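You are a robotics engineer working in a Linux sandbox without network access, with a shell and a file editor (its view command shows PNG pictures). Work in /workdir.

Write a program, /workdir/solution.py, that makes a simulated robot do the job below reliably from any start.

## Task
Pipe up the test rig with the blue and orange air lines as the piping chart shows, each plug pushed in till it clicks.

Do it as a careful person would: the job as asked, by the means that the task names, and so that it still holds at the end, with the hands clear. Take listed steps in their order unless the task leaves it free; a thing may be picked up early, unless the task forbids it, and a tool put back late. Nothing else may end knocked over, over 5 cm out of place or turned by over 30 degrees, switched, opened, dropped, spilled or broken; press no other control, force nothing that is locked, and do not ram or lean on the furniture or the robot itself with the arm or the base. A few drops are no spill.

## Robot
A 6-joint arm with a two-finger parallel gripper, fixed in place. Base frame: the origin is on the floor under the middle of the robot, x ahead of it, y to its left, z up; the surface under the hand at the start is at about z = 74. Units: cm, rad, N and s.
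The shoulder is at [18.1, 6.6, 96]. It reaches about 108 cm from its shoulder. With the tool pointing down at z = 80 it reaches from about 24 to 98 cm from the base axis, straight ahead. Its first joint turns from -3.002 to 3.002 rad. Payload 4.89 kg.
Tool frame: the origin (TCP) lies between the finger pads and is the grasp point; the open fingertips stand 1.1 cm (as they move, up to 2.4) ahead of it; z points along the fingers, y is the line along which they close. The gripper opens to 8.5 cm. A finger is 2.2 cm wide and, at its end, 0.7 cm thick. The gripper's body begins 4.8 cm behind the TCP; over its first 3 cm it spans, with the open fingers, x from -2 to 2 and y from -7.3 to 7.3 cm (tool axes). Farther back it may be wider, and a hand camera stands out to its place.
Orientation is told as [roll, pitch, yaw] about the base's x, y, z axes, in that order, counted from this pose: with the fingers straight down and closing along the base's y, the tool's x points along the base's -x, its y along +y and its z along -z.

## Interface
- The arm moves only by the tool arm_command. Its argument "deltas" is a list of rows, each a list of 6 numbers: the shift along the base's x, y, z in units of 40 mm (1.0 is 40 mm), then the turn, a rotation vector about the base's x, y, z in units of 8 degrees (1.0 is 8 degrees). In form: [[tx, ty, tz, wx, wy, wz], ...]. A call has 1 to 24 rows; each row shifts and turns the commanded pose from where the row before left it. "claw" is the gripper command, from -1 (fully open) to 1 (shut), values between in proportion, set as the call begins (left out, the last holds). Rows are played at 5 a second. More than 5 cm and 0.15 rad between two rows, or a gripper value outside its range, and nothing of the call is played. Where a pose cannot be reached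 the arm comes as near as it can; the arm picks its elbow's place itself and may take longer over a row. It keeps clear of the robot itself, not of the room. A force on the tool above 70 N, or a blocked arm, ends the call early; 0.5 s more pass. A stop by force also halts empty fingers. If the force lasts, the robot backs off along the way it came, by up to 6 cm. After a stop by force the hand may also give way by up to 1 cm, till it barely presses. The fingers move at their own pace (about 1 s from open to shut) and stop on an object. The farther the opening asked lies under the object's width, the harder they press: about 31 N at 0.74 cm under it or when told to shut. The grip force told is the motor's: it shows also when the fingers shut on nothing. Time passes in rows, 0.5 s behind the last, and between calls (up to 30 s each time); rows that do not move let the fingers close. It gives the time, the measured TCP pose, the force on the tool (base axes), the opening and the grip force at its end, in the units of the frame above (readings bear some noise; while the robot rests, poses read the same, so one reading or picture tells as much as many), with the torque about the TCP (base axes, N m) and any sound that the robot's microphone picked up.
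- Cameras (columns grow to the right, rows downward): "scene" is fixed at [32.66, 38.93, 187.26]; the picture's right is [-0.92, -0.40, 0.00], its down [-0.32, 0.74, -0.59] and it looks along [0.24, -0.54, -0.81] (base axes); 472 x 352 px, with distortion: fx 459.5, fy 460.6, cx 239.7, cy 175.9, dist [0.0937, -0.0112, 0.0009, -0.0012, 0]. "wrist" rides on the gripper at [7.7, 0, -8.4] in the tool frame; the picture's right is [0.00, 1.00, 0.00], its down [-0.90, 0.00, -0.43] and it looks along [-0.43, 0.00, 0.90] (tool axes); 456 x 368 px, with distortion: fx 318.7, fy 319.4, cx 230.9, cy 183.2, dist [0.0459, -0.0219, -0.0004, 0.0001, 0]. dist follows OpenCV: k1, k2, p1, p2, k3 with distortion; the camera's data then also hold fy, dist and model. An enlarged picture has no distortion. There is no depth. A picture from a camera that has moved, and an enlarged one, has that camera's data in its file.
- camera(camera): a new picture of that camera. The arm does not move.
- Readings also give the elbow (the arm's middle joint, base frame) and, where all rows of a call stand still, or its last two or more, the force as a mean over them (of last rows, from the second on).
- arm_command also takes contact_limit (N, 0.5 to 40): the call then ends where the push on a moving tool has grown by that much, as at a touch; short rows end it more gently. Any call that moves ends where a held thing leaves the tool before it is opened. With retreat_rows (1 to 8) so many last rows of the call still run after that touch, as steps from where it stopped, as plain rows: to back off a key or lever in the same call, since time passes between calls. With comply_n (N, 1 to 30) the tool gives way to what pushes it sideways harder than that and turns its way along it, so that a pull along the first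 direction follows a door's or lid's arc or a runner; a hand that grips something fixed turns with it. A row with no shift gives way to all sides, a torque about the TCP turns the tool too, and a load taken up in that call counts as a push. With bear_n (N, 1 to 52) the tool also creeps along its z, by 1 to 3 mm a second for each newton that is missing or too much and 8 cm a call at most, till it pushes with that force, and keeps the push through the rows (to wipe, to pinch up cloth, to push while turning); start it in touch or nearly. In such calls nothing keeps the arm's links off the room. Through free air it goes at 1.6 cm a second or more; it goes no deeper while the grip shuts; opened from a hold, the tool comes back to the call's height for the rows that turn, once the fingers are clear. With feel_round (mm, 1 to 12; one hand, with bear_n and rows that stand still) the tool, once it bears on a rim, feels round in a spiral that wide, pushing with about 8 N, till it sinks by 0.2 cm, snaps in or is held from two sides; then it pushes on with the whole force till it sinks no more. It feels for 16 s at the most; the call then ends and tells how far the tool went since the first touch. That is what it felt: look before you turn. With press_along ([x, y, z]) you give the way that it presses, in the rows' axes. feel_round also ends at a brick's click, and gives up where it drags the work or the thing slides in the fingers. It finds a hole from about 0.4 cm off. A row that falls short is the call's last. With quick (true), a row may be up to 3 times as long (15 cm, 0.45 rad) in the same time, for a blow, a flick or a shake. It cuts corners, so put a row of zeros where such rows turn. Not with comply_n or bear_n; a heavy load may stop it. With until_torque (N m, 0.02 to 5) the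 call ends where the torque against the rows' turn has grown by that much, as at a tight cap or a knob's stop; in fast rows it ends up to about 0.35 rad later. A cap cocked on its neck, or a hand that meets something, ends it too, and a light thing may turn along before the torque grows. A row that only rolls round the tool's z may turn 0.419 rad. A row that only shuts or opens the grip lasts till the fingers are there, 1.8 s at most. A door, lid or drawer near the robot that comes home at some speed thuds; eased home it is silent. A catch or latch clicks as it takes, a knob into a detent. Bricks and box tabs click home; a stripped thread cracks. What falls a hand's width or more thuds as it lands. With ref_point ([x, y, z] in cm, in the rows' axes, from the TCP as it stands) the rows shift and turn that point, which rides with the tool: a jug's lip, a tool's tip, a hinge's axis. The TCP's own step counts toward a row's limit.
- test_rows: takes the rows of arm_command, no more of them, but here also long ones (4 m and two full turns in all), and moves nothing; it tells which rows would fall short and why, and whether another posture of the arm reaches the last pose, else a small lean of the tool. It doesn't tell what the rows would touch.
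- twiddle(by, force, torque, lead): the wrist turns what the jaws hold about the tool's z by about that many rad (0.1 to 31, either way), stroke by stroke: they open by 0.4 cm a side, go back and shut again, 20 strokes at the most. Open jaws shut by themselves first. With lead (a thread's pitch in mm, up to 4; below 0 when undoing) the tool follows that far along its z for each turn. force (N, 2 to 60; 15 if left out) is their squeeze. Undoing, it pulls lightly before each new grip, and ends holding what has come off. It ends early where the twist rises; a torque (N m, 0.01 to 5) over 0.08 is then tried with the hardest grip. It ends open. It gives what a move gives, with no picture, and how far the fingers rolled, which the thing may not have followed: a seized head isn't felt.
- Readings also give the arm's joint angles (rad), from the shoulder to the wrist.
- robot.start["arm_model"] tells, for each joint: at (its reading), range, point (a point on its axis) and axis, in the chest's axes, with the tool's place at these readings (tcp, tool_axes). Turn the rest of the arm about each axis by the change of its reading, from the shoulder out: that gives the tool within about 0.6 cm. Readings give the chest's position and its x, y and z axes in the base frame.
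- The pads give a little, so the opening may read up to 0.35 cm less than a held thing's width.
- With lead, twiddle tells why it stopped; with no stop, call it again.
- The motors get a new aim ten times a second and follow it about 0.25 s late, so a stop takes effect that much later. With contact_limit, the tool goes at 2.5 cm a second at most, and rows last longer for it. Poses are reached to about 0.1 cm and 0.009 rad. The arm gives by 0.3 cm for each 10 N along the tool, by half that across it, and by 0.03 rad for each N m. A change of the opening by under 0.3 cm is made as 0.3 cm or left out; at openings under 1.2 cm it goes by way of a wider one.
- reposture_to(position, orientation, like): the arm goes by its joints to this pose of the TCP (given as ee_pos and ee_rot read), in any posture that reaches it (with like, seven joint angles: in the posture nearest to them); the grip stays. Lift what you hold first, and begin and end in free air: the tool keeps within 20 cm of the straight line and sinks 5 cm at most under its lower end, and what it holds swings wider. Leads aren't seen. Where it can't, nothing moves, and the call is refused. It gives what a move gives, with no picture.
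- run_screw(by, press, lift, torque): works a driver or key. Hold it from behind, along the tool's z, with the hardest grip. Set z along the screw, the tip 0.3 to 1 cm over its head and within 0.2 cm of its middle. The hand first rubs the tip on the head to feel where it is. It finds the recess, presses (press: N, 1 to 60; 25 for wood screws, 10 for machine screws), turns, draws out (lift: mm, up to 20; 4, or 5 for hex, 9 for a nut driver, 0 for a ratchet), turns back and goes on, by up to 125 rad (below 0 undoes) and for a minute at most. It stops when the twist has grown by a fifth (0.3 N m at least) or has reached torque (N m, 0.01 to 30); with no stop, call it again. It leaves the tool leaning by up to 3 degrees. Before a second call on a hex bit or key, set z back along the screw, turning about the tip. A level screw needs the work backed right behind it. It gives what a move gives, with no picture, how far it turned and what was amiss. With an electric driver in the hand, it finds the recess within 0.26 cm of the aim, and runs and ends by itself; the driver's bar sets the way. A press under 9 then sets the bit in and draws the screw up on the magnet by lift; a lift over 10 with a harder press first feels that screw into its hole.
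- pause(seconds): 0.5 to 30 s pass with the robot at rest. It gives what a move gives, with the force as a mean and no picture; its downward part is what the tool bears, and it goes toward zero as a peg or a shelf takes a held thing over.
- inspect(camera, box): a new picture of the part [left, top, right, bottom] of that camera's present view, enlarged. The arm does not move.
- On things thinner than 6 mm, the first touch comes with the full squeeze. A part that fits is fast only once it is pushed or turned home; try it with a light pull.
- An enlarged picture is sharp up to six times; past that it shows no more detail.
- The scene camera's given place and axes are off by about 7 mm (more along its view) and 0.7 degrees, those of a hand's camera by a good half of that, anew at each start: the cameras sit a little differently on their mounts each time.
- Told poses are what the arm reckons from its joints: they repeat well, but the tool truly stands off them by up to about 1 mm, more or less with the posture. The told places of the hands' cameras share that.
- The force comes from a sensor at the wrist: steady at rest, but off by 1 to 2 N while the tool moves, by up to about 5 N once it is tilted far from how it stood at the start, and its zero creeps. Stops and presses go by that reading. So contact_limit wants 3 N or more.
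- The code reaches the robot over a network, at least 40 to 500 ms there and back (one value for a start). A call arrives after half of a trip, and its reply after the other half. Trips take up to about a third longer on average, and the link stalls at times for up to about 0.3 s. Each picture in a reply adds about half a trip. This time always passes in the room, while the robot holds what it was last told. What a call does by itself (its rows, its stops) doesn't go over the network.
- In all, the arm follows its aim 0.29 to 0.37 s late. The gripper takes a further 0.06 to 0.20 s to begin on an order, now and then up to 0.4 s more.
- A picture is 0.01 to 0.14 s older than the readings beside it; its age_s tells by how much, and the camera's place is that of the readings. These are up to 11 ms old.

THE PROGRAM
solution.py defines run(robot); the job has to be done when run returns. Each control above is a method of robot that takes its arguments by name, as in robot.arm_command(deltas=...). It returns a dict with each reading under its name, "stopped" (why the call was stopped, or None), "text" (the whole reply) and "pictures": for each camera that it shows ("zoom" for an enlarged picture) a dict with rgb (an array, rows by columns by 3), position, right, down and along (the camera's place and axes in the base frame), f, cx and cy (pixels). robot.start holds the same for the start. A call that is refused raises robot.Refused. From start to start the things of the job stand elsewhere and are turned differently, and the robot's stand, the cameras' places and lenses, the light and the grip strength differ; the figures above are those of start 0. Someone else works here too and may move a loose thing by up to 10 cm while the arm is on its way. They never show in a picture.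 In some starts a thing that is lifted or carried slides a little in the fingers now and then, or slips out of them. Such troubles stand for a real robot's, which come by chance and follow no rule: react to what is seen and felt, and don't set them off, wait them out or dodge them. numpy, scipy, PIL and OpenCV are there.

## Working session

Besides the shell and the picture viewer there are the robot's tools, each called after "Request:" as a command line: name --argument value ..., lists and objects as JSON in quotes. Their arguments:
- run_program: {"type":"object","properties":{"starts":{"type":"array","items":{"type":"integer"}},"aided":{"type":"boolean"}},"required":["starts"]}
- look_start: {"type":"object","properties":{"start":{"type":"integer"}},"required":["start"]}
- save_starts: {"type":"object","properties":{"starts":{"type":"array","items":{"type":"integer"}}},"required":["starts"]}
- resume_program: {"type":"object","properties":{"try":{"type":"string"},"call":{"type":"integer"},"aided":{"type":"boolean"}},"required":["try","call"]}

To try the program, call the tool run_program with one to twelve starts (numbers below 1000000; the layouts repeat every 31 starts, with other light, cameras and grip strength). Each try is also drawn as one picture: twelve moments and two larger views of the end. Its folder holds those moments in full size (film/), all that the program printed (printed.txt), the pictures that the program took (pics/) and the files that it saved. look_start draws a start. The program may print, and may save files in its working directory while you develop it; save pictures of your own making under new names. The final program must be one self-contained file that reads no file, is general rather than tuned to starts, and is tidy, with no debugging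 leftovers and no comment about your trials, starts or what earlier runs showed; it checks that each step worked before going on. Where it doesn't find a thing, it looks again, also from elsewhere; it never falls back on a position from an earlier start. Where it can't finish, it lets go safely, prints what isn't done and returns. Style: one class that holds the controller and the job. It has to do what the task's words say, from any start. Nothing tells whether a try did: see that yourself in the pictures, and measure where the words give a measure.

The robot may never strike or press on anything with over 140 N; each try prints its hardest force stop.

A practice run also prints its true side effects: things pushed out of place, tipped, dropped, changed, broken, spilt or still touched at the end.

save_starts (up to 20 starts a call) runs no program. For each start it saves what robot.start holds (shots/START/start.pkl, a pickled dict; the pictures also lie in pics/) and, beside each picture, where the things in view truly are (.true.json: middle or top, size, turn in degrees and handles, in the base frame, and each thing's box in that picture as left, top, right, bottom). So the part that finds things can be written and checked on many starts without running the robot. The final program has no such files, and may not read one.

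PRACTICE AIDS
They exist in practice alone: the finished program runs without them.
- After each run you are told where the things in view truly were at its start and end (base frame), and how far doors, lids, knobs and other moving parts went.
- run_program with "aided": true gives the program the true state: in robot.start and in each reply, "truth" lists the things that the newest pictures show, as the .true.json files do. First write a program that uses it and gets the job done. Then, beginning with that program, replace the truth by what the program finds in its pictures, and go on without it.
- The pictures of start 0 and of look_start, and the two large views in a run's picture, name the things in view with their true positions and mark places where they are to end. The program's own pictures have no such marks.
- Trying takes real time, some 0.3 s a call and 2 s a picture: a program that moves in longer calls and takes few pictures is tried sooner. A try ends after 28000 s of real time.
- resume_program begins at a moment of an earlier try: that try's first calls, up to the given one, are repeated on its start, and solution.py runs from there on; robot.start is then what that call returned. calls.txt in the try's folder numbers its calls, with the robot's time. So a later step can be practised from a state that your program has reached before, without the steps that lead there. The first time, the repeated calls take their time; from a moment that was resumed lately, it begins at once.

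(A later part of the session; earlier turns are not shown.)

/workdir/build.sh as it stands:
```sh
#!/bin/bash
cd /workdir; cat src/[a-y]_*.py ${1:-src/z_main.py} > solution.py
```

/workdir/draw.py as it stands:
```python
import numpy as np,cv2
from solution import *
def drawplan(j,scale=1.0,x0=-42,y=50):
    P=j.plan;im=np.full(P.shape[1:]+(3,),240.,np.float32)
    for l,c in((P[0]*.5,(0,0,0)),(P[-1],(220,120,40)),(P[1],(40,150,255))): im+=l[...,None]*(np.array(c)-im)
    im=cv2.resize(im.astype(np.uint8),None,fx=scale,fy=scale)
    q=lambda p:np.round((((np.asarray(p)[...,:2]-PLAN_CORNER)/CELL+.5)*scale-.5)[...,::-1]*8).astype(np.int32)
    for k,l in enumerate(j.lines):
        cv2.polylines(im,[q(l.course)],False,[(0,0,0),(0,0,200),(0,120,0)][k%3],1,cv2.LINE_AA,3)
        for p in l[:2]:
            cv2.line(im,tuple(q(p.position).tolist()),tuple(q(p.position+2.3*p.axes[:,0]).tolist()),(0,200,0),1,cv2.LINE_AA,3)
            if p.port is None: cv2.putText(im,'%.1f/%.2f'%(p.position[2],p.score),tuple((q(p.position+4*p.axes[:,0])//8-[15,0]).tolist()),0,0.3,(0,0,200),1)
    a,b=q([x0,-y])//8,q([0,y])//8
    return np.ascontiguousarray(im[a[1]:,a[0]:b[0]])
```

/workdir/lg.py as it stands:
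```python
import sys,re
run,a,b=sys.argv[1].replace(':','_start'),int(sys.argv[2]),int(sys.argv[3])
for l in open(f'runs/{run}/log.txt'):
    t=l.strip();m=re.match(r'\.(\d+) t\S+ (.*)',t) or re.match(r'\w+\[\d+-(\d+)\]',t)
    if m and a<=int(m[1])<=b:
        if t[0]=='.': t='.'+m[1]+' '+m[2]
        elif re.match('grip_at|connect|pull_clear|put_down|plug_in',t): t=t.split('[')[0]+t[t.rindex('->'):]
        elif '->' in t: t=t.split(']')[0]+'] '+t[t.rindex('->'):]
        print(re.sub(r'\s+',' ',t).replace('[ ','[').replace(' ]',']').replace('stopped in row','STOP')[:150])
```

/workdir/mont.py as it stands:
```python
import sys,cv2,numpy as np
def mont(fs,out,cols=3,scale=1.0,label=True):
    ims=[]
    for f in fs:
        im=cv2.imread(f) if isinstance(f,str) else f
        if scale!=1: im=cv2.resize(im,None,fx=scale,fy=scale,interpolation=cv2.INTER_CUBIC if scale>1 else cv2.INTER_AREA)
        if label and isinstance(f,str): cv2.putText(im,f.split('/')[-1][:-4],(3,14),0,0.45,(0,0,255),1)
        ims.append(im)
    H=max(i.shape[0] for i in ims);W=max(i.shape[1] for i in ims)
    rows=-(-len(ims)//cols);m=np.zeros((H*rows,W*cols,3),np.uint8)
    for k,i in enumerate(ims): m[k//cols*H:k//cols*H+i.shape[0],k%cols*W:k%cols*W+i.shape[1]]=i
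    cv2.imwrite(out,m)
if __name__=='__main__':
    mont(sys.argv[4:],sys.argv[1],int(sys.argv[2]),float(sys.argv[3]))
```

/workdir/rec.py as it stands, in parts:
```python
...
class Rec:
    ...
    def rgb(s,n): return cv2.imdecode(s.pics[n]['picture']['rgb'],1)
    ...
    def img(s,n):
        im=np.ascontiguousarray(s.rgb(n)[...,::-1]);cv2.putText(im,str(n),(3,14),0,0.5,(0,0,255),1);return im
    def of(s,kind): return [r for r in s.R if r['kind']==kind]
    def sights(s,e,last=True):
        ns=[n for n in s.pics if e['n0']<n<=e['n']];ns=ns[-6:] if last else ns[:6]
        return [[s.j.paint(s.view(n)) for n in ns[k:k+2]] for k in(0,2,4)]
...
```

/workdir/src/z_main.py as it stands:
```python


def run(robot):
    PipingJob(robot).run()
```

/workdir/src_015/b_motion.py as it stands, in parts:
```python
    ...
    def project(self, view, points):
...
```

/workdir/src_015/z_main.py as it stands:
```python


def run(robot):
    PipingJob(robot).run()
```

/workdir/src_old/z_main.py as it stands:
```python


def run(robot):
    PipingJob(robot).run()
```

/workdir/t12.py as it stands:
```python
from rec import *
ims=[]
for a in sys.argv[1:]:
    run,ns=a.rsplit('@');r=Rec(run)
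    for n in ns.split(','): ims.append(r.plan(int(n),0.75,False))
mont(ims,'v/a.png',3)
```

Request:
run_program --starts '[50,51,52,53,54,55,56,57,58,59,60,61]'

```text
start 50: the program ran to its end; ended at 970 s after 460 calls; force stops 0; side effects: none; picture: runs/018_start50/film.png
truly, at the start (base frame, cm): blue air line middle [56.4, -36.5, 74.3]; blue line plug middle [66.5, -31.4, 74.7], turned -54.0 degrees; blue line plug middle [69.8, -35.9, 74.7], turned -54.0 degrees; orange air line middle [57.5, -24.5, 74.3]; orange line plug middle [68.1, -17.3, 74.7], turned -68.0 degrees; orange line plug middle [70.2, -22.5, 74.7], turned -68.0 degrees; blue air line middle [60.6, 7.3, 74.3]; blue line plug middle [73.2, 4.9, 74.7], turned -106.0 degrees; blue line plug middle [71.1, -0.3, 74.7], turned -116.0 degrees; orange air line middle [60.8, -2.9, 74.3]; orange line plug middle [73.4, -5.5, 74.7], turned -113.0 degrees; orange line plug middle [71.0, -10.6, 74.7], turned -116.0 degrees; blue air line middle [61.3, -50.5, 74.3]; blue line plug middle [74.4, -51.6, 74.7], turned -115.0 degrees; blue line plug middle [72.0, -56.7, 74.7], turned -115.0 degrees; orange air line middle [51.8, -42.8, 74.3]
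truly, at the end (base frame, cm): blue air line middle [69.1, -27.1, 76.3]; blue line plug middle [78.5, -11.9, 78.2], turned -90.0 degrees; blue line plug middle [78.5, -41.9, 78.2], turned -90.0 degrees; orange air line middle [68.9, -30.3, 76.3]; orange line plug middle [78.5, -16.1, 78.2], turned -90.0 degrees; orange line plug middle [78.5, -46.1, 78.2], turned -91.0 degrees; blue air line middle [67.2, -10.9, 76.1]; blue line plug middle [78.5, 0.6, 78.2], turned -90.0 degrees; blue line plug middle [78.6, -20.9, 78.2], turned -90.0 degrees; orange air line middle [67.4, -13.3, 76.1]; orange line plug middle [78.5, -3.6, 78.2], turned -90.0 degrees; orange line plug middle [78.5, -25.1, 78.2], turned -90.0 degrees; blue air line middle [68.0, -43.3, 76.1]; blue line plug middle [78.5, -29.9, 78.2], turned -90.0 degrees; blue line plug middle [78.6, -55.9, 78.2], turned -90.0 degrees; orange air line middle [66.7, -42.8, 76.1]
seated 12 calls 460 sim 969.4 real 1377

start 51: the program ran to its end; ended at 1834 s after 839 calls; force stops 1, the hardest at 70 N; side effects: none; picture: runs/018_start51/film.png
truly, at the start (base frame, cm): blue air line middle [66.9, -23.5, 74.3]; blue line plug middle [79.8, -23.9, 74.7], turned -104.0 degrees; blue line plug middle [78.4, -29.3, 74.7], turned -104.0 degrees; orange air line middle [66.9, -12.6, 74.3]; orange line plug middle [79.8, -12.6, 74.7], turned -102.0 degrees; orange line plug middle [78.6, -18.0, 74.7], turned -102.0 degrees; blue air line middle [64.4, 1.5, 74.4]; blue line plug middle [75.7, 7.8, 74.7], turned -71.0 degrees; blue line plug middle [77.0, 2.9, 74.7], turned -70.0 degrees; orange air line middle [73.0, -4.0, 74.4]; orange line plug middle [85.6, -2.5, 74.7], turned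 -95.0 degrees; orange line plug middle [85.4, -8.0, 74.7], turned -94.0 degrees; blue air line middle [63.3, -46.3, 74.3]; blue line plug middle [75.7, -49.8, 74.7], turned -118.0 degrees; blue line plug middle [73.0, -54.7, 74.7], turned -118.0 degrees; orange air line middle [70.5, -35.1, 74.3]
truly, at the end (base frame, cm): blue air line middle [78.9, -22.6, 76.3]; blue line plug middle [88.5, -6.9, 78.2], turned -90.0 degrees; blue line plug middle [88.5, -36.9, 78.2], turned -90.0 degrees; orange air line middle [79.0, -25.5, 76.3]; orange line plug middle [88.6, -11.1, 78.2], turned -90.0 degrees; orange line plug middle [88.6, -41.1, 78.2], turned -90.0 degrees; blue air line middle [77.3, -4.4, 76.0]; blue line plug middle [88.5, 5.6, 78.2], turned -90.0 degrees; blue line plug middle [88.6, -15.9, 78.2], turned -90.0 degrees; orange air line middle [77.8, -10.4, 76.3]; orange line plug middle [88.6, -20.1, 78.2], turned 90.0 degrees; orange line plug middle [88.6, 1.4, 78.2], turned 90.0 degrees; blue air line middle [80.2, -36.8, 76.8]; blue line plug middle [88.6, -24.9, 78.2], turned -90.0 degrees; blue line plug middle [88.5, -50.9, 78.2], turned -90.0 degrees; orange air line middle [76.9, -37.6, 75.8]
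seated 12 calls 839 sim 1833.4 real 2459

start 52: the program ran to its end; ended at 1039 s after 517 calls; force stops 0; side effects: none; picture: runs/018_start52/film.png
truly, at the start (base frame, cm): blue air line middle [53.5, -46.0, 74.4]; blue line plug middle [63.4, -37.9, 74.7], turned -64.0 degrees; blue line plug middle [66.0, -42.8, 74.7], turned -64.0 degrees; orange air line middle [59.1, -38.9, 74.3]; orange line plug middle [68.6, -30.2, 74.7], turned -60.0 degrees; orange line plug middle [71.4, -35.1, 74.7], turned -60.0 degrees; blue air line middle [59.7, -13.0, 74.3]; blue line plug middle [70.2, -5.5, 74.7], turned -67.0 degrees; blue line plug middle [72.4, -10.6, 74.7], turned -67.0 degrees; orange air line middle [56.1, -26.5, 74.3]; orange line plug middle [66.8, -19.3, 74.7], turned -68.0 degrees; orange line plug middle [68.8, -24.5, 74.7], turned -68.0 degrees; blue air line middle [58.9, -62.4, 74.3]; blue line plug middle [71.3, -65.7, 74.7], turned -117.0 degrees; blue line plug middle [68.8, -70.7, 74.7], turned -117.0 degrees; orange air line middle [62.9, -51.6, 74.3]
truly, at the end (base frame, cm): blue air line middle [68.8, -36.9, 76.4]; blue line plug middle [78.6, -21.9, 78.2], turned -90.0 degrees; blue line plug middle [78.5, -51.9, 78.2], turned -90.0 degrees; orange air line middle [68.9, -41.2, 76.1]; orange line plug middle [78.6, -26.1, 78.2], turned -89.0 degrees; orange line plug middle [78.5, -56.1, 78.2], turned -91.0 degrees; blue air line middle [67.2, -20.1, 76.1]; blue line plug middle [78.6, -9.4, 78.2], turned -90.0 degrees; blue line plug middle [78.6, -30.9, 78.2], turned -90.0 degrees; orange air line middle [67.3, -24.4, 76.0]; orange line plug middle [78.5, -13.6, 78.2], turned -90.0 degrees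; orange line plug middle [78.6, -35.1, 78.2], turned -90.0 degrees; blue air line middle [68.0, -52.8, 76.3]; blue line plug middle [78.5, -39.9, 78.2], turned -90.0 degrees; blue line plug middle [78.6, -65.9, 78.2], turned -90.0 degrees; orange air line middle [66.9, -52.9, 75.8]
seated 12 calls 517 sim 1039.1 real 1458

start 53: the program ran to its end; ended at 1287 s after 520 calls; force stops 0; side effects: none; picture: runs/018_start53/film.png
truly, at the start (base frame, cm): blue air line middle [54.9, -27.5, 74.3]; blue line plug middle [67.0, -23.1, 74.7], turned -83.0 degrees; blue line plug middle [67.7, -28.7, 74.7], turned -83.0 degrees; orange air line middle [55.8, -18.6, 74.3]; orange line plug middle [67.5, -13.2, 74.7], turned -78.0 degrees; orange line plug middle [68.7, -18.7, 74.7], turned -78.0 degrees; blue air line middle [57.9, 3.6, 74.3]; blue line plug middle [69.3, 10.1, 74.7], turned -70.0 degrees; blue line plug middle [70.5, 4.6, 74.7], turned -72.0 degrees; orange air line middle [54.1, -0.9, 74.4]; orange line plug middle [67.8, -2.3, 74.7], turned -109.0 degrees; orange line plug middle [63.8, -8.4, 74.7], turned -107.0 degrees; blue air line middle [58.3, -46.9, 74.3]; blue line plug middle [70.9, -49.5, 74.7], turned -114.0 degrees; blue line plug middle [68.7, -54.6, 74.7], turned -114.0 degrees; orange air line middle [61.3, -34.7, 74.3]
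truly, at the end (base frame, cm): blue air line middle [68.9, -21.9, 76.2]; blue line plug middle [78.5, -6.9, 78.2], turned -90.0 degrees; blue line plug middle [78.6, -36.9, 78.2], turned -90.0 degrees; orange air line middle [68.9, -26.1, 76.2]; orange line plug middle [78.6, -11.1, 78.2], turned -90.0 degrees; orange line plug middle [78.5, -41.1, 78.2], turned -90.0 degrees; blue air line middle [67.2, -5.2, 76.2]; blue line plug middle [78.5, 5.6, 78.2], turned -90.0 degrees; blue line plug middle [78.6, -15.9, 78.2], turned -90.0 degrees; orange air line middle [67.2, -9.3, 76.1]; orange line plug middle [78.6, 1.4, 78.2], turned -90.0 degrees; orange line plug middle [78.5, -20.1, 78.2], turned -90.0 degrees; blue air line middle [67.9, -37.9, 76.3]; blue line plug middle [78.6, -24.9, 78.2], turned -90.0 degrees; blue line plug middle [78.5, -50.9, 78.2], turned -90.0 degrees; orange air line middle [66.8, -37.9, 75.8]
seated 12 calls 520 sim 1284.7 real 1641

start 54: the program ran to its end; ended at 937 s after 469 calls; force stops 0; side effects: none; picture: runs/018_start54/film.png
truly, at the start (base frame, cm): blue air line middle [66.9, -22.7, 74.3]; blue line plug middle [79.7, -21.4, 74.7], turned -97.0 degrees; blue line plug middle [79.1, -26.9, 74.7], turned -97.0 degrees; orange air line middle [68.6, -9.3, 74.4]; orange line plug middle [81.2, -11.8, 74.7], turned -115.0 degrees; orange line plug middle [78.9, -17.1, 74.7], turned -116.0 degrees; blue air line middle [71.1, 17.8, 74.3]; blue line plug middle [83.9, 16.9, 74.7], turned -107.0 degrees; blue line plug middle [82.3, 11.5, 74.7], turned -107.0 degrees; orange air line middle [71.5, 0.0, 74.3]; orange line plug middle [82.6, 6.3, 74.7], turned -72.0 degrees; orange line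 plug middle [84.4, 1.0, 74.7], turned -72.0 degrees; blue air line middle [70.3, -47.1, 74.3]; blue line plug middle [81.7, -41.1, 74.7], turned -75.0 degrees; blue line plug middle [83.2, -46.5, 74.7], turned -75.0 degrees; orange air line middle [61.6, -31.2, 74.3]
truly, at the end (base frame, cm): blue air line middle [79.0, -17.6, 76.3]; blue line plug middle [88.6, -1.9, 78.2], turned -90.0 degrees; blue line plug middle [88.6, -31.9, 78.2], turned -91.0 degrees; orange air line middle [79.0, -20.3, 76.2]; orange line plug middle [88.5, -6.1, 78.2], turned -90.0 degrees; orange line plug middle [88.5, -36.1, 78.2], turned -91.0 degrees; blue air line middle [77.2, -0.7, 76.3]; blue line plug middle [88.5, 10.6, 78.2], turned -90.0 degrees; blue line plug middle [88.5, -10.9, 78.2], turned -90.0 degrees; orange air line middle [77.3, -4.0, 76.0]; orange line plug middle [88.6, 6.4, 78.2], turned -90.0 degrees; orange line plug middle [88.5, -15.1, 78.2], turned -90.0 degrees; blue air line middle [77.8, -32.8, 76.5]; blue line plug middle [88.5, -19.9, 78.2], turned -90.0 degrees; blue line plug middle [88.5, -45.9, 78.2], turned -90.0 degrees; orange air line middle [76.8, -32.9, 76.1]
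seated 12 calls 469 sim 936.8 real 1330

start 55: the program ran to its end; ended at 1065 s after 479 calls; force stops 0; side effects: none; picture: runs/018_start55/film.png
truly, at the start (base frame, cm): blue air line middle [66.5, -21.9, 74.3]; blue line plug middle [79.3, -23.2, 74.7], turned -108.0 degrees; blue line plug middle [77.6, -28.5, 74.7], turned -108.0 degrees; orange air line middle [62.4, -12.3, 74.3]; orange line plug middle [75.2, -11.6, 74.7], turned -99.0 degrees; orange line plug middle [74.3, -17.1, 74.7], turned -99.0 degrees; blue air line middle [65.8, 12.1, 74.3]; blue line plug middle [78.7, 12.1, 74.7], turned -102.0 degrees; blue line plug middle [77.5, 6.6, 74.7], turned -102.0 degrees; orange air line middle [65.2, 2.4, 74.3]; orange line plug middle [78.1, 1.7, 74.7], turned -106.0 degrees; orange line plug middle [76.6, -3.7, 74.7], turned -106.0 degrees; blue air line middle [61.4, -53.7, 74.3]; blue line plug middle [72.2, -46.7, 74.7], turned -69.0 degrees; blue line plug middle [74.2, -51.9, 74.7], turned -69.0 degrees; orange air line middle [60.4, -40.8, 74.3]
truly, at the end (base frame, cm): blue air line middle [74.0, -22.5, 76.3]; blue line plug middle [83.5, -6.9, 78.2], turned -90.0 degrees; blue line plug middle [83.6, -36.9, 78.2], turned -90.0 degrees; orange air line middle [73.9, -25.6, 76.3]; orange line plug middle [83.6, -11.1, 78.2], turned -90.0 degrees; orange line plug middle [83.5, -41.1, 78.2], turned -90.0 degrees; blue air line middle [72.1, -5.2, 76.2]; blue line plug middle [83.5, 5.6, 78.2], turned -90.0 degrees; blue line plug middle [83.5, -15.9, 78.2], turned -90.0 degrees; orange air line middle [72.2, -9.4, 76.1]; orange line plug middle [83.6, 1.4, 78.2], turned -90.0 degrees; orange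 line plug middle [83.5, -20.1, 78.2], turned -90.0 degrees; blue air line middle [72.9, -37.9, 76.3]; blue line plug middle [83.5, -24.9, 78.2], turned -90.0 degrees; blue line plug middle [83.5, -50.9, 78.2], turned -90.0 degrees; orange air line middle [71.8, -37.9, 75.8]
seated 12 calls 479 sim 1064.1 real 1448

start 56: the program ran to its end; ended at 1068 s after 468 calls; force stops 0; side effects: none; picture: runs/018_start56/film.png
truly, at the start (base frame, cm): blue air line middle [67.0, -27.3, 74.3]; blue line plug middle [79.1, -31.8, 74.7], turned -123.0 degrees; blue line plug middle [76.1, -36.5, 74.7], turned -123.0 degrees; orange air line middle [64.3, -14.7, 74.4]; orange line plug middle [77.7, -18.1, 74.7], turned -107.0 degrees; orange line plug middle [73.4, -21.9, 74.7], turned -109.0 degrees; blue air line middle [52.1, -3.4, 74.1]; blue line plug middle [65.0, -3.8, 74.7], turned -104.0 degrees; blue line plug middle [63.6, -9.2, 74.7], turned -105.0 degrees; orange air line middle [64.2, -10.1, 74.4]; orange line plug middle [75.1, -4.6, 74.7], turned -76.0 degrees; orange line plug middle [77.5, -9.1, 74.7], turned -79.0 degrees; blue air line middle [62.3, -59.1, 74.3]; blue line plug middle [75.0, -56.5, 74.7], turned -91.0 degrees; blue line plug middle [74.9, -62.1, 74.7], turned -91.0 degrees; orange air line middle [65.5, -41.0, 74.3]
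truly, at the end (base frame, cm): blue air line middle [73.9, -27.6, 76.4]; blue line plug middle [83.6, -11.9, 78.2], turned -90.0 degrees; blue line plug middle [83.5, -41.9, 78.2], turned -90.0 degrees; orange air line middle [74.0, -30.2, 76.3]; orange line plug middle [83.5, -16.1, 78.2], turned -90.0 degrees; orange line plug middle [83.5, -46.1, 78.2], turned -91.0 degrees; blue air line middle [72.2, -10.0, 76.1]; blue line plug middle [83.5, 0.6, 78.2], turned -90.0 degrees; blue line plug middle [83.5, -20.9, 78.2], turned -90.0 degrees; orange air line middle [72.2, -14.4, 76.0]; orange line plug middle [83.5, -3.6, 78.2], turned -90.0 degrees; orange line plug middle [83.6, -25.1, 78.2], turned -91.0 degrees; blue air line middle [72.9, -42.9, 76.4]; blue line plug middle [83.5, -29.9, 78.2], turned -90.0 degrees; blue line plug middle [83.5, -55.9, 78.2], turned -90.0 degrees; orange air line middle [71.8, -43.0, 75.8]
seated 12 calls 468 sim 1066.5 real 1484

start 57: the program ran to its end; ended at 1223 s after 485 calls; force stops 0; side effects: none; picture: runs/018_start57/film.png
truly, at the start (base frame, cm): blue air line middle [67.2, -36.0, 74.3]; blue line plug middle [79.9, -33.3, 74.7], turned -90.0 degrees; blue line plug middle [79.8, -38.9, 74.7], turned -91.0 degrees; orange air line middle [60.0, -32.8, 74.5]; orange line plug middle [70.8, -26.2, 74.7], turned -70.0 degrees; orange line plug middle [72.9, -30.8, 74.7], turned -74.0 degrees; blue air line middle [61.0, 2.6, 74.3]; blue line plug middle [74.1, -1.5, 74.7], turned -110.0 degrees; blue line plug middle [70.0, -5.0, 74.7], turned -111.0 degrees; orange air line middle [62.4, -9.3, 74.3]; orange line plug middle [74.6, -13.0, 74.7], turned -117.0 degrees; orange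 line plug middle [72.0, -18.0, 74.7], turned -120.0 degrees; blue air line middle [58.6, -63.0, 74.3]; blue line plug middle [71.0, -59.5, 74.7], turned -87.0 degrees; blue line plug middle [71.3, -65.1, 74.7], turned -87.0 degrees; orange air line middle [56.1, -38.7, 74.4]
truly, at the end (base frame, cm): blue air line middle [74.2, -32.6, 76.1]; blue line plug middle [83.5, -16.9, 78.2], turned -90.0 degrees; blue line plug middle [83.6, -46.9, 78.2], turned -90.0 degrees; orange air line middle [73.9, -35.7, 76.1]; orange line plug middle [83.6, -21.1, 78.2], turned -90.0 degrees; orange line plug middle [83.5, -51.1, 78.2], turned -91.0 degrees; blue air line middle [72.2, -15.1, 76.2]; blue line plug middle [83.6, -4.4, 78.2], turned -90.0 degrees; blue line plug middle [83.5, -25.9, 78.2], turned -90.0 degrees; orange air line middle [72.2, -19.3, 76.1]; orange line plug middle [83.5, -8.6, 78.2], turned -90.0 degrees; orange line plug middle [83.5, -30.1, 78.2], turned -90.0 degrees; blue air line middle [73.0, -48.0, 76.1]; blue line plug middle [83.5, -34.9, 78.2], turned -90.0 degrees; blue line plug middle [83.6, -60.9, 78.2], turned -90.0 degrees; orange air line middle [71.8, -47.7, 76.2]
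seated 12 calls 485 sim 1221.2 real 1623

start 58: the program ran to its end; ended at 883 s after 451 calls; force stops 0; side effects: none; picture: runs/018_start58/film.png
truly, at the start (base frame, cm): blue air line middle [59.3, -22.8, 74.3]; blue line plug middle [72.1, -23.4, 74.7], turned -105.0 degrees; blue line plug middle [70.7, -28.8, 74.7], turned -105.0 degrees; orange air line middle [62.3, -15.3, 74.3]; orange line plug middle [74.9, -12.9, 74.7], turned -92.0 degrees; orange line plug middle [74.7, -18.5, 74.7], turned -92.0 degrees; blue air line middle [65.1, 19.4, 74.3]; blue line plug middle [77.4, 15.6, 74.7], turned -120.0 degrees; blue line plug middle [74.7, 10.7, 74.7], turned -120.0 degrees; orange air line middle [62.4, 2.7, 74.3]; orange line plug middle [74.7, -0.9, 74.7], turned -119.0 degrees; orange line plug middle [72.0, -5.8, 74.7], turned -119.0 degrees; blue air line middle [61.5, -55.9, 74.3]; blue line plug middle [71.9, -48.4, 74.7], turned -67.0 degrees; blue line plug middle [74.2, -53.6, 74.7], turned -67.0 degrees; orange air line middle [49.7, -31.1, 74.3]
truly, at the end (base frame, cm): blue air line middle [68.9, -22.5, 76.2]; blue line plug middle [78.6, -6.9, 78.2], turned -90.0 degrees; blue line plug middle [78.5, -36.9, 78.2], turned -90.0 degrees; orange air line middle [69.0, -25.5, 76.2]; orange line plug middle [78.5, -11.1, 78.2], turned -90.0 degrees; orange line plug middle [78.5, -41.1, 78.2], turned -90.0 degrees; blue air line middle [70.8, -5.5, 77.2]; blue line plug middle [78.6, 5.6, 78.2], turned -89.0 degrees; blue line plug middle [78.5, -15.9, 78.2], turned -89.0 degrees; orange air line middle [67.3, -9.4, 76.0]; orange line plug middle [78.5, 1.4, 78.2], turned -90.0 degrees; orange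 line plug middle [78.6, -20.1, 78.2], turned -90.0 degrees; blue air line middle [68.0, -38.0, 76.1]; blue line plug middle [78.6, -24.9, 78.2], turned -90.0 degrees; blue line plug middle [78.5, -50.9, 78.2], turned -90.0 degrees; orange air line middle [66.8, -38.1, 76.0]
seated 12 calls 451 sim 882.8 real 1250

start 59: the program ran to its end; ended at 1276 s after 520 calls; force stops 0; side effects: none; picture: runs/018_start59/film.png
truly, at the start (base frame, cm): blue air line middle [58.7, -31.1, 74.3]; blue line plug middle [71.3, -28.5, 74.7], turned -91.0 degrees; blue line plug middle [71.3, -34.1, 74.7], turned -91.0 degrees; orange air line middle [55.8, -14.9, 74.4]; orange line plug middle [67.9, -19.5, 74.7], turned -119.0 degrees; orange line plug middle [65.0, -23.9, 74.7], turned -121.0 degrees; blue air line middle [62.1, -4.3, 74.3]; blue line plug middle [71.7, 4.4, 74.7], turned -60.0 degrees; blue line plug middle [74.3, -0.6, 74.7], turned -60.0 degrees; orange air line middle [57.3, -11.5, 74.6]; orange line plug middle [69.0, -6.8, 74.7], turned -76.0 degrees; orange line plug middle [70.1, -10.7, 74.7], turned -77.0 degrees; blue air line middle [52.2, -53.2, 74.3]; blue line plug middle [64.4, -54.8, 74.7], turned -110.0 degrees; blue line plug middle [63.8, -59.9, 74.7], turned -109.0 degrees; orange air line middle [55.6, -44.3, 74.3]
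truly, at the end (base frame, cm): blue air line middle [68.9, -27.4, 76.3]; blue line plug middle [78.6, -11.9, 78.2], turned -90.0 degrees; blue line plug middle [78.5, -41.9, 78.2], turned -90.0 degrees; orange air line middle [68.9, -30.1, 76.4]; orange line plug middle [78.5, -16.1, 78.2], turned -90.0 degrees; orange line plug middle [78.5, -46.1, 78.2], turned -91.0 degrees; blue air line middle [67.2, -10.9, 76.3]; blue line plug middle [78.5, 0.6, 78.2], turned -90.0 degrees; blue line plug middle [78.5, -20.9, 78.2], turned -90.0 degrees; orange air line middle [67.3, -14.1, 76.0]; orange line plug middle [78.6, -3.6, 78.2], turned -90.0 degrees; orange line plug middle [78.6, -25.1, 78.2], turned -90.0 degrees; blue air line middle [67.8, -42.9, 76.5]; blue line plug middle [78.5, -29.9, 78.2], turned -90.0 degrees; blue line plug middle [78.5, -55.9, 78.2], turned -90.0 degrees; orange air line middle [66.8, -43.0, 76.1]
seated 12 calls 520 sim 1274.5 real 1713

start 60: the program ran to its end; ended at 908 s after 438 calls; force stops 0; side effects: none; picture: runs/018_start60/film.png
truly, at the start (base frame, cm): blue air line middle [65.0, -20.3, 74.3]; blue line plug middle [77.6, -17.3, 74.7], turned -90.0 degrees; blue line plug middle [77.6, -22.9, 74.7], turned -90.0 degrees; orange air line middle [61.5, -12.7, 74.3]; orange line plug middle [73.4, -7.9, 74.7], turned -80.0 degrees; orange line plug middle [74.4, -13.4, 74.7], turned -80.0 degrees; blue air line middle [56.8, 13.6, 74.3]; blue line plug middle [69.6, 12.4, 74.7], turned -108.0 degrees; blue line plug middle [67.9, 7.1, 74.7], turned -108.0 degrees; orange air line middle [63.7, 1.2, 74.3]; orange line plug middle [76.6, 2.2, 74.7], turned -98.0 degrees; orange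 line plug middle [75.8, -3.3, 74.7], turned -98.0 degrees; blue air line middle [54.6, -44.1, 74.3]; blue line plug middle [67.5, -43.3, 74.7], turned -99.0 degrees; blue line plug middle [66.6, -48.8, 74.7], turned -99.0 degrees; orange air line middle [57.4, -31.8, 74.3]
truly, at the end (base frame, cm): blue air line middle [74.0, -17.6, 76.2]; blue line plug middle [83.5, -1.9, 78.2], turned -90.0 degrees; blue line plug middle [83.6, -31.9, 78.2], turned -90.0 degrees; orange air line middle [74.0, -20.3, 76.3]; orange line plug middle [83.6, -6.1, 78.2], turned -90.0 degrees; orange line plug middle [83.6, -36.1, 78.2], turned -91.0 degrees; blue air line middle [72.1, -0.1, 76.3]; blue line plug middle [83.5, 10.6, 78.2], turned -90.0 degrees; blue line plug middle [83.6, -10.9, 78.2], turned -90.0 degrees; orange air line middle [72.3, -4.1, 76.0]; orange line plug middle [83.5, 6.4, 78.2], turned -90.0 degrees; orange line plug middle [83.5, -15.1, 78.2], turned -90.0 degrees; blue air line middle [72.8, -32.9, 76.4]; blue line plug middle [83.5, -19.9, 78.2], turned -90.0 degrees; blue line plug middle [83.5, -45.9, 78.2], turned -90.0 degrees; orange air line middle [71.8, -32.8, 76.0]
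seated 12 calls 438 sim 907.2 real 1246

start 61: the program ran to its end; ended at 1068 s after 477 calls; force stops 0; side effects: none; picture: runs/018_start61/film.png
truly, at the start (base frame, cm): blue air line middle [55.0, -44.3, 74.3]; blue line plug middle [64.9, -36.1, 74.7], turned -63.0 degrees; blue line plug middle [67.5, -41.1, 74.7], turned -63.0 degrees; orange air line middle [58.9, -33.9, 74.3]; orange line plug middle [68.5, -25.3, 74.7], turned -61.0 degrees; orange line plug middle [71.2, -30.2, 74.7], turned -61.0 degrees; blue air line middle [54.2, -6.7, 74.3]; blue line plug middle [64.8, 0.7, 74.7], turned -67.0 degrees; blue line plug middle [66.9, -4.4, 74.7], turned -67.0 degrees; orange air line middle [48.5, -22.5, 74.2]; orange line plug middle [61.3, -21.2, 74.7], turned -97.0 degrees; orange line plug middle [60.6, -26.8, 74.7], turned -97.0 degrees; blue air line middle [60.8, -63.0, 74.3]; blue line plug middle [73.7, -61.3, 74.7], turned -96.0 degrees; blue line plug middle [73.0, -66.8, 74.7], turned -96.0 degrees; orange air line middle [55.6, -53.9, 74.3]
truly, at the end (base frame, cm): blue air line middle [68.9, -31.9, 76.1]; blue line plug middle [78.6, -16.9, 78.2], turned -90.0 degrees; blue line plug middle [78.5, -46.9, 78.2], turned -90.0 degrees; orange air line middle [67.2, -19.4, 75.9]; orange line plug middle [78.5, -8.6, 78.2], turned -90.0 degrees; orange line plug middle [78.5, -30.1, 78.2], turned -90.0 degrees; blue air line middle [67.2, -15.1, 76.2]; blue line plug middle [78.6, -4.4, 78.2], turned -90.0 degrees; blue line plug middle [78.6, -25.9, 78.2], turned -90.0 degrees; orange air line middle [68.9, -36.1, 76.5]; orange line plug middle [78.5, -21.1, 78.2], turned -90.0 degrees; orange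 line plug middle [78.6, -51.1, 78.2], turned -90.0 degrees; blue air line middle [68.0, -47.7, 76.3]; blue line plug middle [78.6, -34.9, 78.2], turned -90.0 degrees; blue line plug middle [78.6, -60.9, 78.2], turned -90.0 degrees; orange air line middle [66.8, -47.9, 75.9]
seated 12 calls 477 sim 1067.2 real 1394
```

```bash
cd /workdir; ./build.sh; python3 summ.py 018_start51; python3 summ.py 018 | sed -E 's/ ?p[0-9]+@[0-9]+ \|/./g; s/ ?pull//g; s/ seated.*//' | paste - - | grep -v start51; grep -n 'passed its' runs/018_start51/log.txt | cut -c1-200
```

```text
== 018_start51 seated 12 calls 839 sim 1833.4 real 2459
p10@31 | p7@59 | p3@87 | p9@117 | p0@149 | p4@178 | pull p1@207 | p1@226 | pull p5@258 | pull p5@277 | resurvey pull p5@305 | seen(z0.99 p0.299 s0.77) STOP.330(HARD) nopick p5@324 | resurvey pull p5@353 | pull p8@371 | resurvey p8@399 | p2@431 | resurvey p11@470 | pull p6@501 | pull p6@520 | resurvey pull p6@547 | pull p6@566 | resurvey pull p6@594 | pull p6@612 | pull p6@631 | resurvey pull p6@658 | resurvey p6@685 | resurvey pull STOP.733 p5@728 | pull p5@748 | pull p5@767 | pull p5@786 | p5@805 |
== 018_start50	................
== 018_start52	...................
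== 018_start53	read_wiring:None...................
== 018_start54	read_wiring:None................
== 018_start55	.................
== 018_start56	........ STOP.263........
== 018_start57	.. STOP.82...............
== 018_start58	read_wiring:None............ STOP.376...
== 018_start59	...................
== 018_start60	...............
== 018_start61	read_wiring:None...... held@218(p0.214 s1.00)...........
327:      .330 t712.2 [0. 0. 0.] [-9.86 28.86  4.29] [0.0, 0.295, 1.091] [0.22, 1.19, 7.86] 0.0 stopped in row 2: the force on the tool passed its limit at 70 N (the readi 
```

```bash
cd /workdir && python3 lg.py 018:51 324 336 | cut -c1-160; grep 'passed its' runs/018_start51/log.txt | cut -c90-; python3 t12.py 018:51@226,258,277,305,324,353,371,470,501,520,547,566,594,612,631,658,685,728,748,767,786
```

```text
survey[315-324] -> None
.325 [4.01 24.32 -25.44] [-10.26 28.21 14.5] [0.003, -0.003, 1.22] [0.18, 0.82, 0.19] 8.53
examine[324-326] -> <O [-9.9 28.94 0.99] rpy(0.017 0.299 1.088) s0.77>
.327 [0.3 0.6 -0.25] [-9.93 28.78 14.31] [-0.004, 0.302, 1.089] [-0.64, 0.92, -0.06] 2.55
.328 [-0.03 0.03 -11.06] [-9.9 28.8 3.37] [-0.002, 0.295, 1.091] [0.6, 1.1, 2.6] 2.55
.329 [0. 0. 0.] [-9.87 28.81 3.33] [0.0, 0.295, 1.091] [0.39, 0.98, 1.74] 2.55
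.330 [0. 0. 0.] [-9.86 28.86 4.29] [0.0, 0.295, 1.091] [0.22, 1.19, 7.86] 0.0 STOP 2: the force on the tool passed its limit at 70 N (the readi
grip_at-> True
.331 [0. 0. 0.] [-9.86 28.87 4.34] [0.0, 0.295, 1.091] [-1.26, 0.56, -0.36] 2.49
.332 [0.27 0.52 1.91] [-9.59 29.38 6.22] [0.0, 0.295, 1.091] [-0.3, 0.8, -0.4] 2.49
.333 [0. 0. 1.48] [-9.57 29.34 7.71] [0.0, 0.295, 1.091] [-0.4, 1.3, -0.4] 2.49
.334 [0. 0. 11.81] [-9.63 29.35 19.49] [0.0, 0.295, 1.091] [-0.5, 1.3, -0.3] 4.99
.335 [0. 0. 1.48] [-9.62 29.36 20.92] [0.0, 0.295, 1.091] [-0.5, 1.3, -0.8] 4.99
pick_up[326-335] -> None
connect-> None
.336 [-20.27 -42.03 29.18] [-29.91 -12.61 50.1] [0.16, -0.047, -0.002] [-0.19, 0.08, 0.69] 8.47
.0 stopped in row 2: the force on the tool passed its limit at 70 N (the readi 
```

View /workdir/v/a.png

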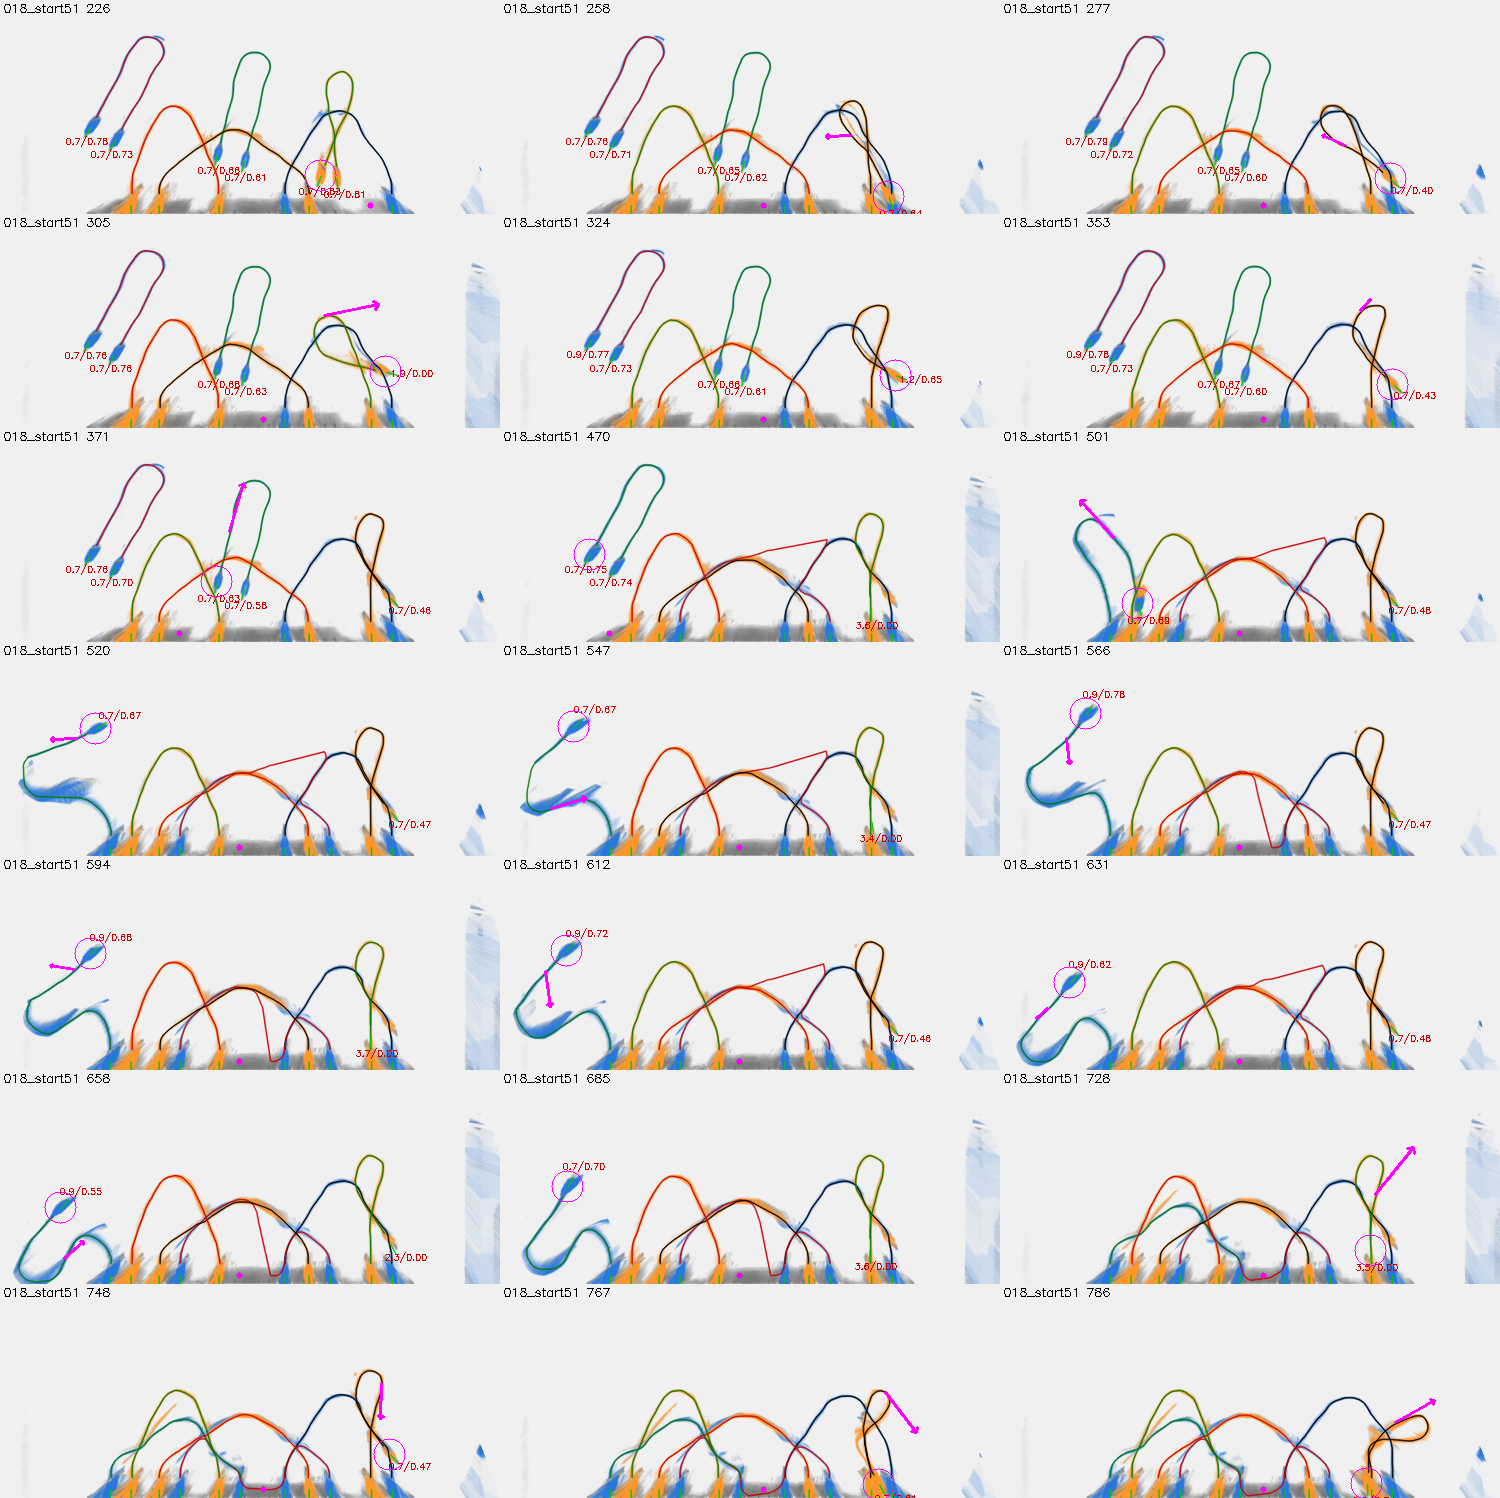

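```bash
cd /workdir && python3 rec.py 018:51 4 0.85 326 322 323 343 344 492 493 501; cat > t15.py <<'E'
from rec import *
import re
rows=[]
for d in sorted(glob.glob('runs/01[578]*')):
    r=Rec(d[5:].replace('_start',':'));j=r.j;L={}
    for l in open(d+'/log.txt'):
        m=re.match(r'\s*\.(\d+) t\S+ \[.*?\] \[(.*?)\] \[(.*?)\] \[(.*?)\] (\S+)',l)
        if m: L[int(m[1])]=[np.array(x.replace(',',' ').split(),float) for x in m.groups()[1:]]
    for e in r.of('grip_at'):
        if not e['result']: continue
        f=L[e['n']-1][2]-L[e['n0']+1][2];g=L[e['n']][2]-L[e['n0']+1][2];w=L[e['n']][3][0];dz=L[e['n']-1][0][2]-e['args'][0][2]
        rows.append([f[2],np.linalg.norm(f),dz,e['args'][2]])
        if f[2]>1.3 or np.linalg.norm(g)>4: print(d[5:],e['n'],e['args'][2],f,'%.2f'%dz,g,w)
print(np.percentile(rows,[50,90,99],axis=0))
E
python3 t15.py
```

```text
015_start1 701 1.5 [-1.11  0.01  1.31] -0.08 [-0.86 -0.17  0.44] 0.0
015_start2 179 1.5 [-0.15 -0.18  1.43] 0.06 [-0.12 -0.16  1.43] 0.32
015_start5 413 1.5 [-0.71  0.15  1.41] -0.03 [-0.56  0.31  0.73] 0.27
015_start7 275 2.5 [-0.43 -0.44  1.56] -0.06 [-0.45 -0.31  1.9 ] 1.6
015_start9 147 1.5 [-0.72 -0.57  1.65] -0.02 [-0.71 -0.65  1.3 ] 0.32
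017_start12 462 2.5 [-0.04  0.2   1.91] 0.08 [-1.21 -0.28  3.68] 1.6
017_start13 217 1.5 [0.33 0.35 1.55] 0.02 [0.63 0.14 0.82] 0.29
017_start13 355 2.5 [ 0.91 -1.85  2.71] 0.18 [-1.31  1.72  8.18] 1.4
017_start15 263 1.5 [-0.07  0.29  1.43] -0.04 [-0.21  0.44  0.77] 0.35
017_start15 302 2.5 [0.59 0.69 1.64] 0.03 [1.03 1.95 3.38] 1.6
017_start17 295 1.5 [0.17 0.21 1.41] -0.01 [0.23 0.21 1.41] 0.31
017_start6 355 1.5 [-0.54  0.31  2.23] -0.01 [-0.04 -0.6   2.53] 0.35
018_start50 120 1.5 [-0.44  0.41  2.27] 0.09 [-0.21  0.4   0.96] 0.29
018_start51 330 2.5 [1.03 0.06 1.8 ] 0.08 [0.86 0.27 7.92] 0.0
018_start51 356 1.5 [-0.91  0.    1.35] -0.03 [-0.36  0.19  0.77] 0.32
018_start52 373 1.5 [-0.06  1.08  1.31] 0.00 [-0.39  0.79  0.73] 0.3
018_start53 456 1.5 [-0.11 -0.05  1.74] 0.00 [-0.53  0.24  0.88] 0.27
018_start57 83 1.5 [-0.43  0.77  2.15] 0.25 [-0.25  0.45  0.95] 0.32
018_start57 212 1.5 [-0.33 -0.12  2.65] -0.01 [-0.25  0.02  0.69] 0.24
018_start57 294 2.5 [-0.4  -0.14  3.8 ] 0.04 [-1.01 -1.57  3.92] 1.59
018_start59 103 2.5 [-0.11  0.43  2.98] 0.10 [-1.27 -0.71  3.46] 1.6
018_start61 240 1.5 [-0.56 -0.01  1.82] 0.01 [-0.18 -0.22  0.82] 0.33
018_start61 414 1.5 [-0.2  -0.05  2.19] 0.00 [-0.42  0.09  0.51] 0.33
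[[ 0.28  0.61 -0.01  2.5 ]
 [ 0.9   1.29  0.04  2.5 ]
 [ 2.2   2.32  0.1   2.5 ]]Traceback (most recent call last):
  File "/workdir/rec.py", line 47, in <module>
    else: mont([r.img(int(n)) for n in sys.argv[4:]],'v/a.png',int(sys.argv[2]),float(sys.argv[3]))
                ~~~~~^^^^^^^^
  File "/workdir/rec.py", line 24, in img
    im=np.ascontiguousarray(s.rgb(n)[...,::-1]);cv2.putText(im,str(n),(3,14),0,0.5,(0,0,255),1);return im
                            ~~~~~^^^
  File "/workdir/rec.py", line 20, in rgb
    def rgb(s,n): return cv2.imdecode(s.pics[n]['picture']['rgb'],1)
                                      ~~~~~~^^^
KeyError: 322
```

```bash
cd /workdir && cat > t17.py <<'E'
from rec import *
# t17.py RUN n x y z size ... : crops round a point from the survey before n
r=Rec(sys.argv[1]);ims=[];a=sys.argv[2:]
for n,x,y,z,size in np.array(a,float).reshape(-1,5):
    e=[e for e in r.of('survey') if e['n']<=n][-1];j=r.j;p=np.array([x,y,z]);S=r.sights(e,False)
    for s in S:
        v=min(s,key=lambda v:abs(j.project(v,p)[0]-228));u=j.project(v,p)
        ims.append(cv2.resize(cv2.getRectSubPix(v.rgb[...,::-1].astype(np.uint8),(int(size),)*2,tuple(u)),(340,340),interpolation=cv2.INTER_CUBIC))
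    ims.append(r.img(int(n))[14:354,58:398] if int(n) in r.pics and n!=e['n'] else cv2.resize(cv2.getRectSubPix((v.layers[...,[2,0,1]]*255).astype(np.uint8),(int(size),)*2,tuple(u)),(340,340)))
mont(ims,'v/a.png',4)
E
python3 t17.py 018:51 326 -12 26 1 170 353 -11 26 1 170 501 -14 0 1 240
```

```text
(no output)
```

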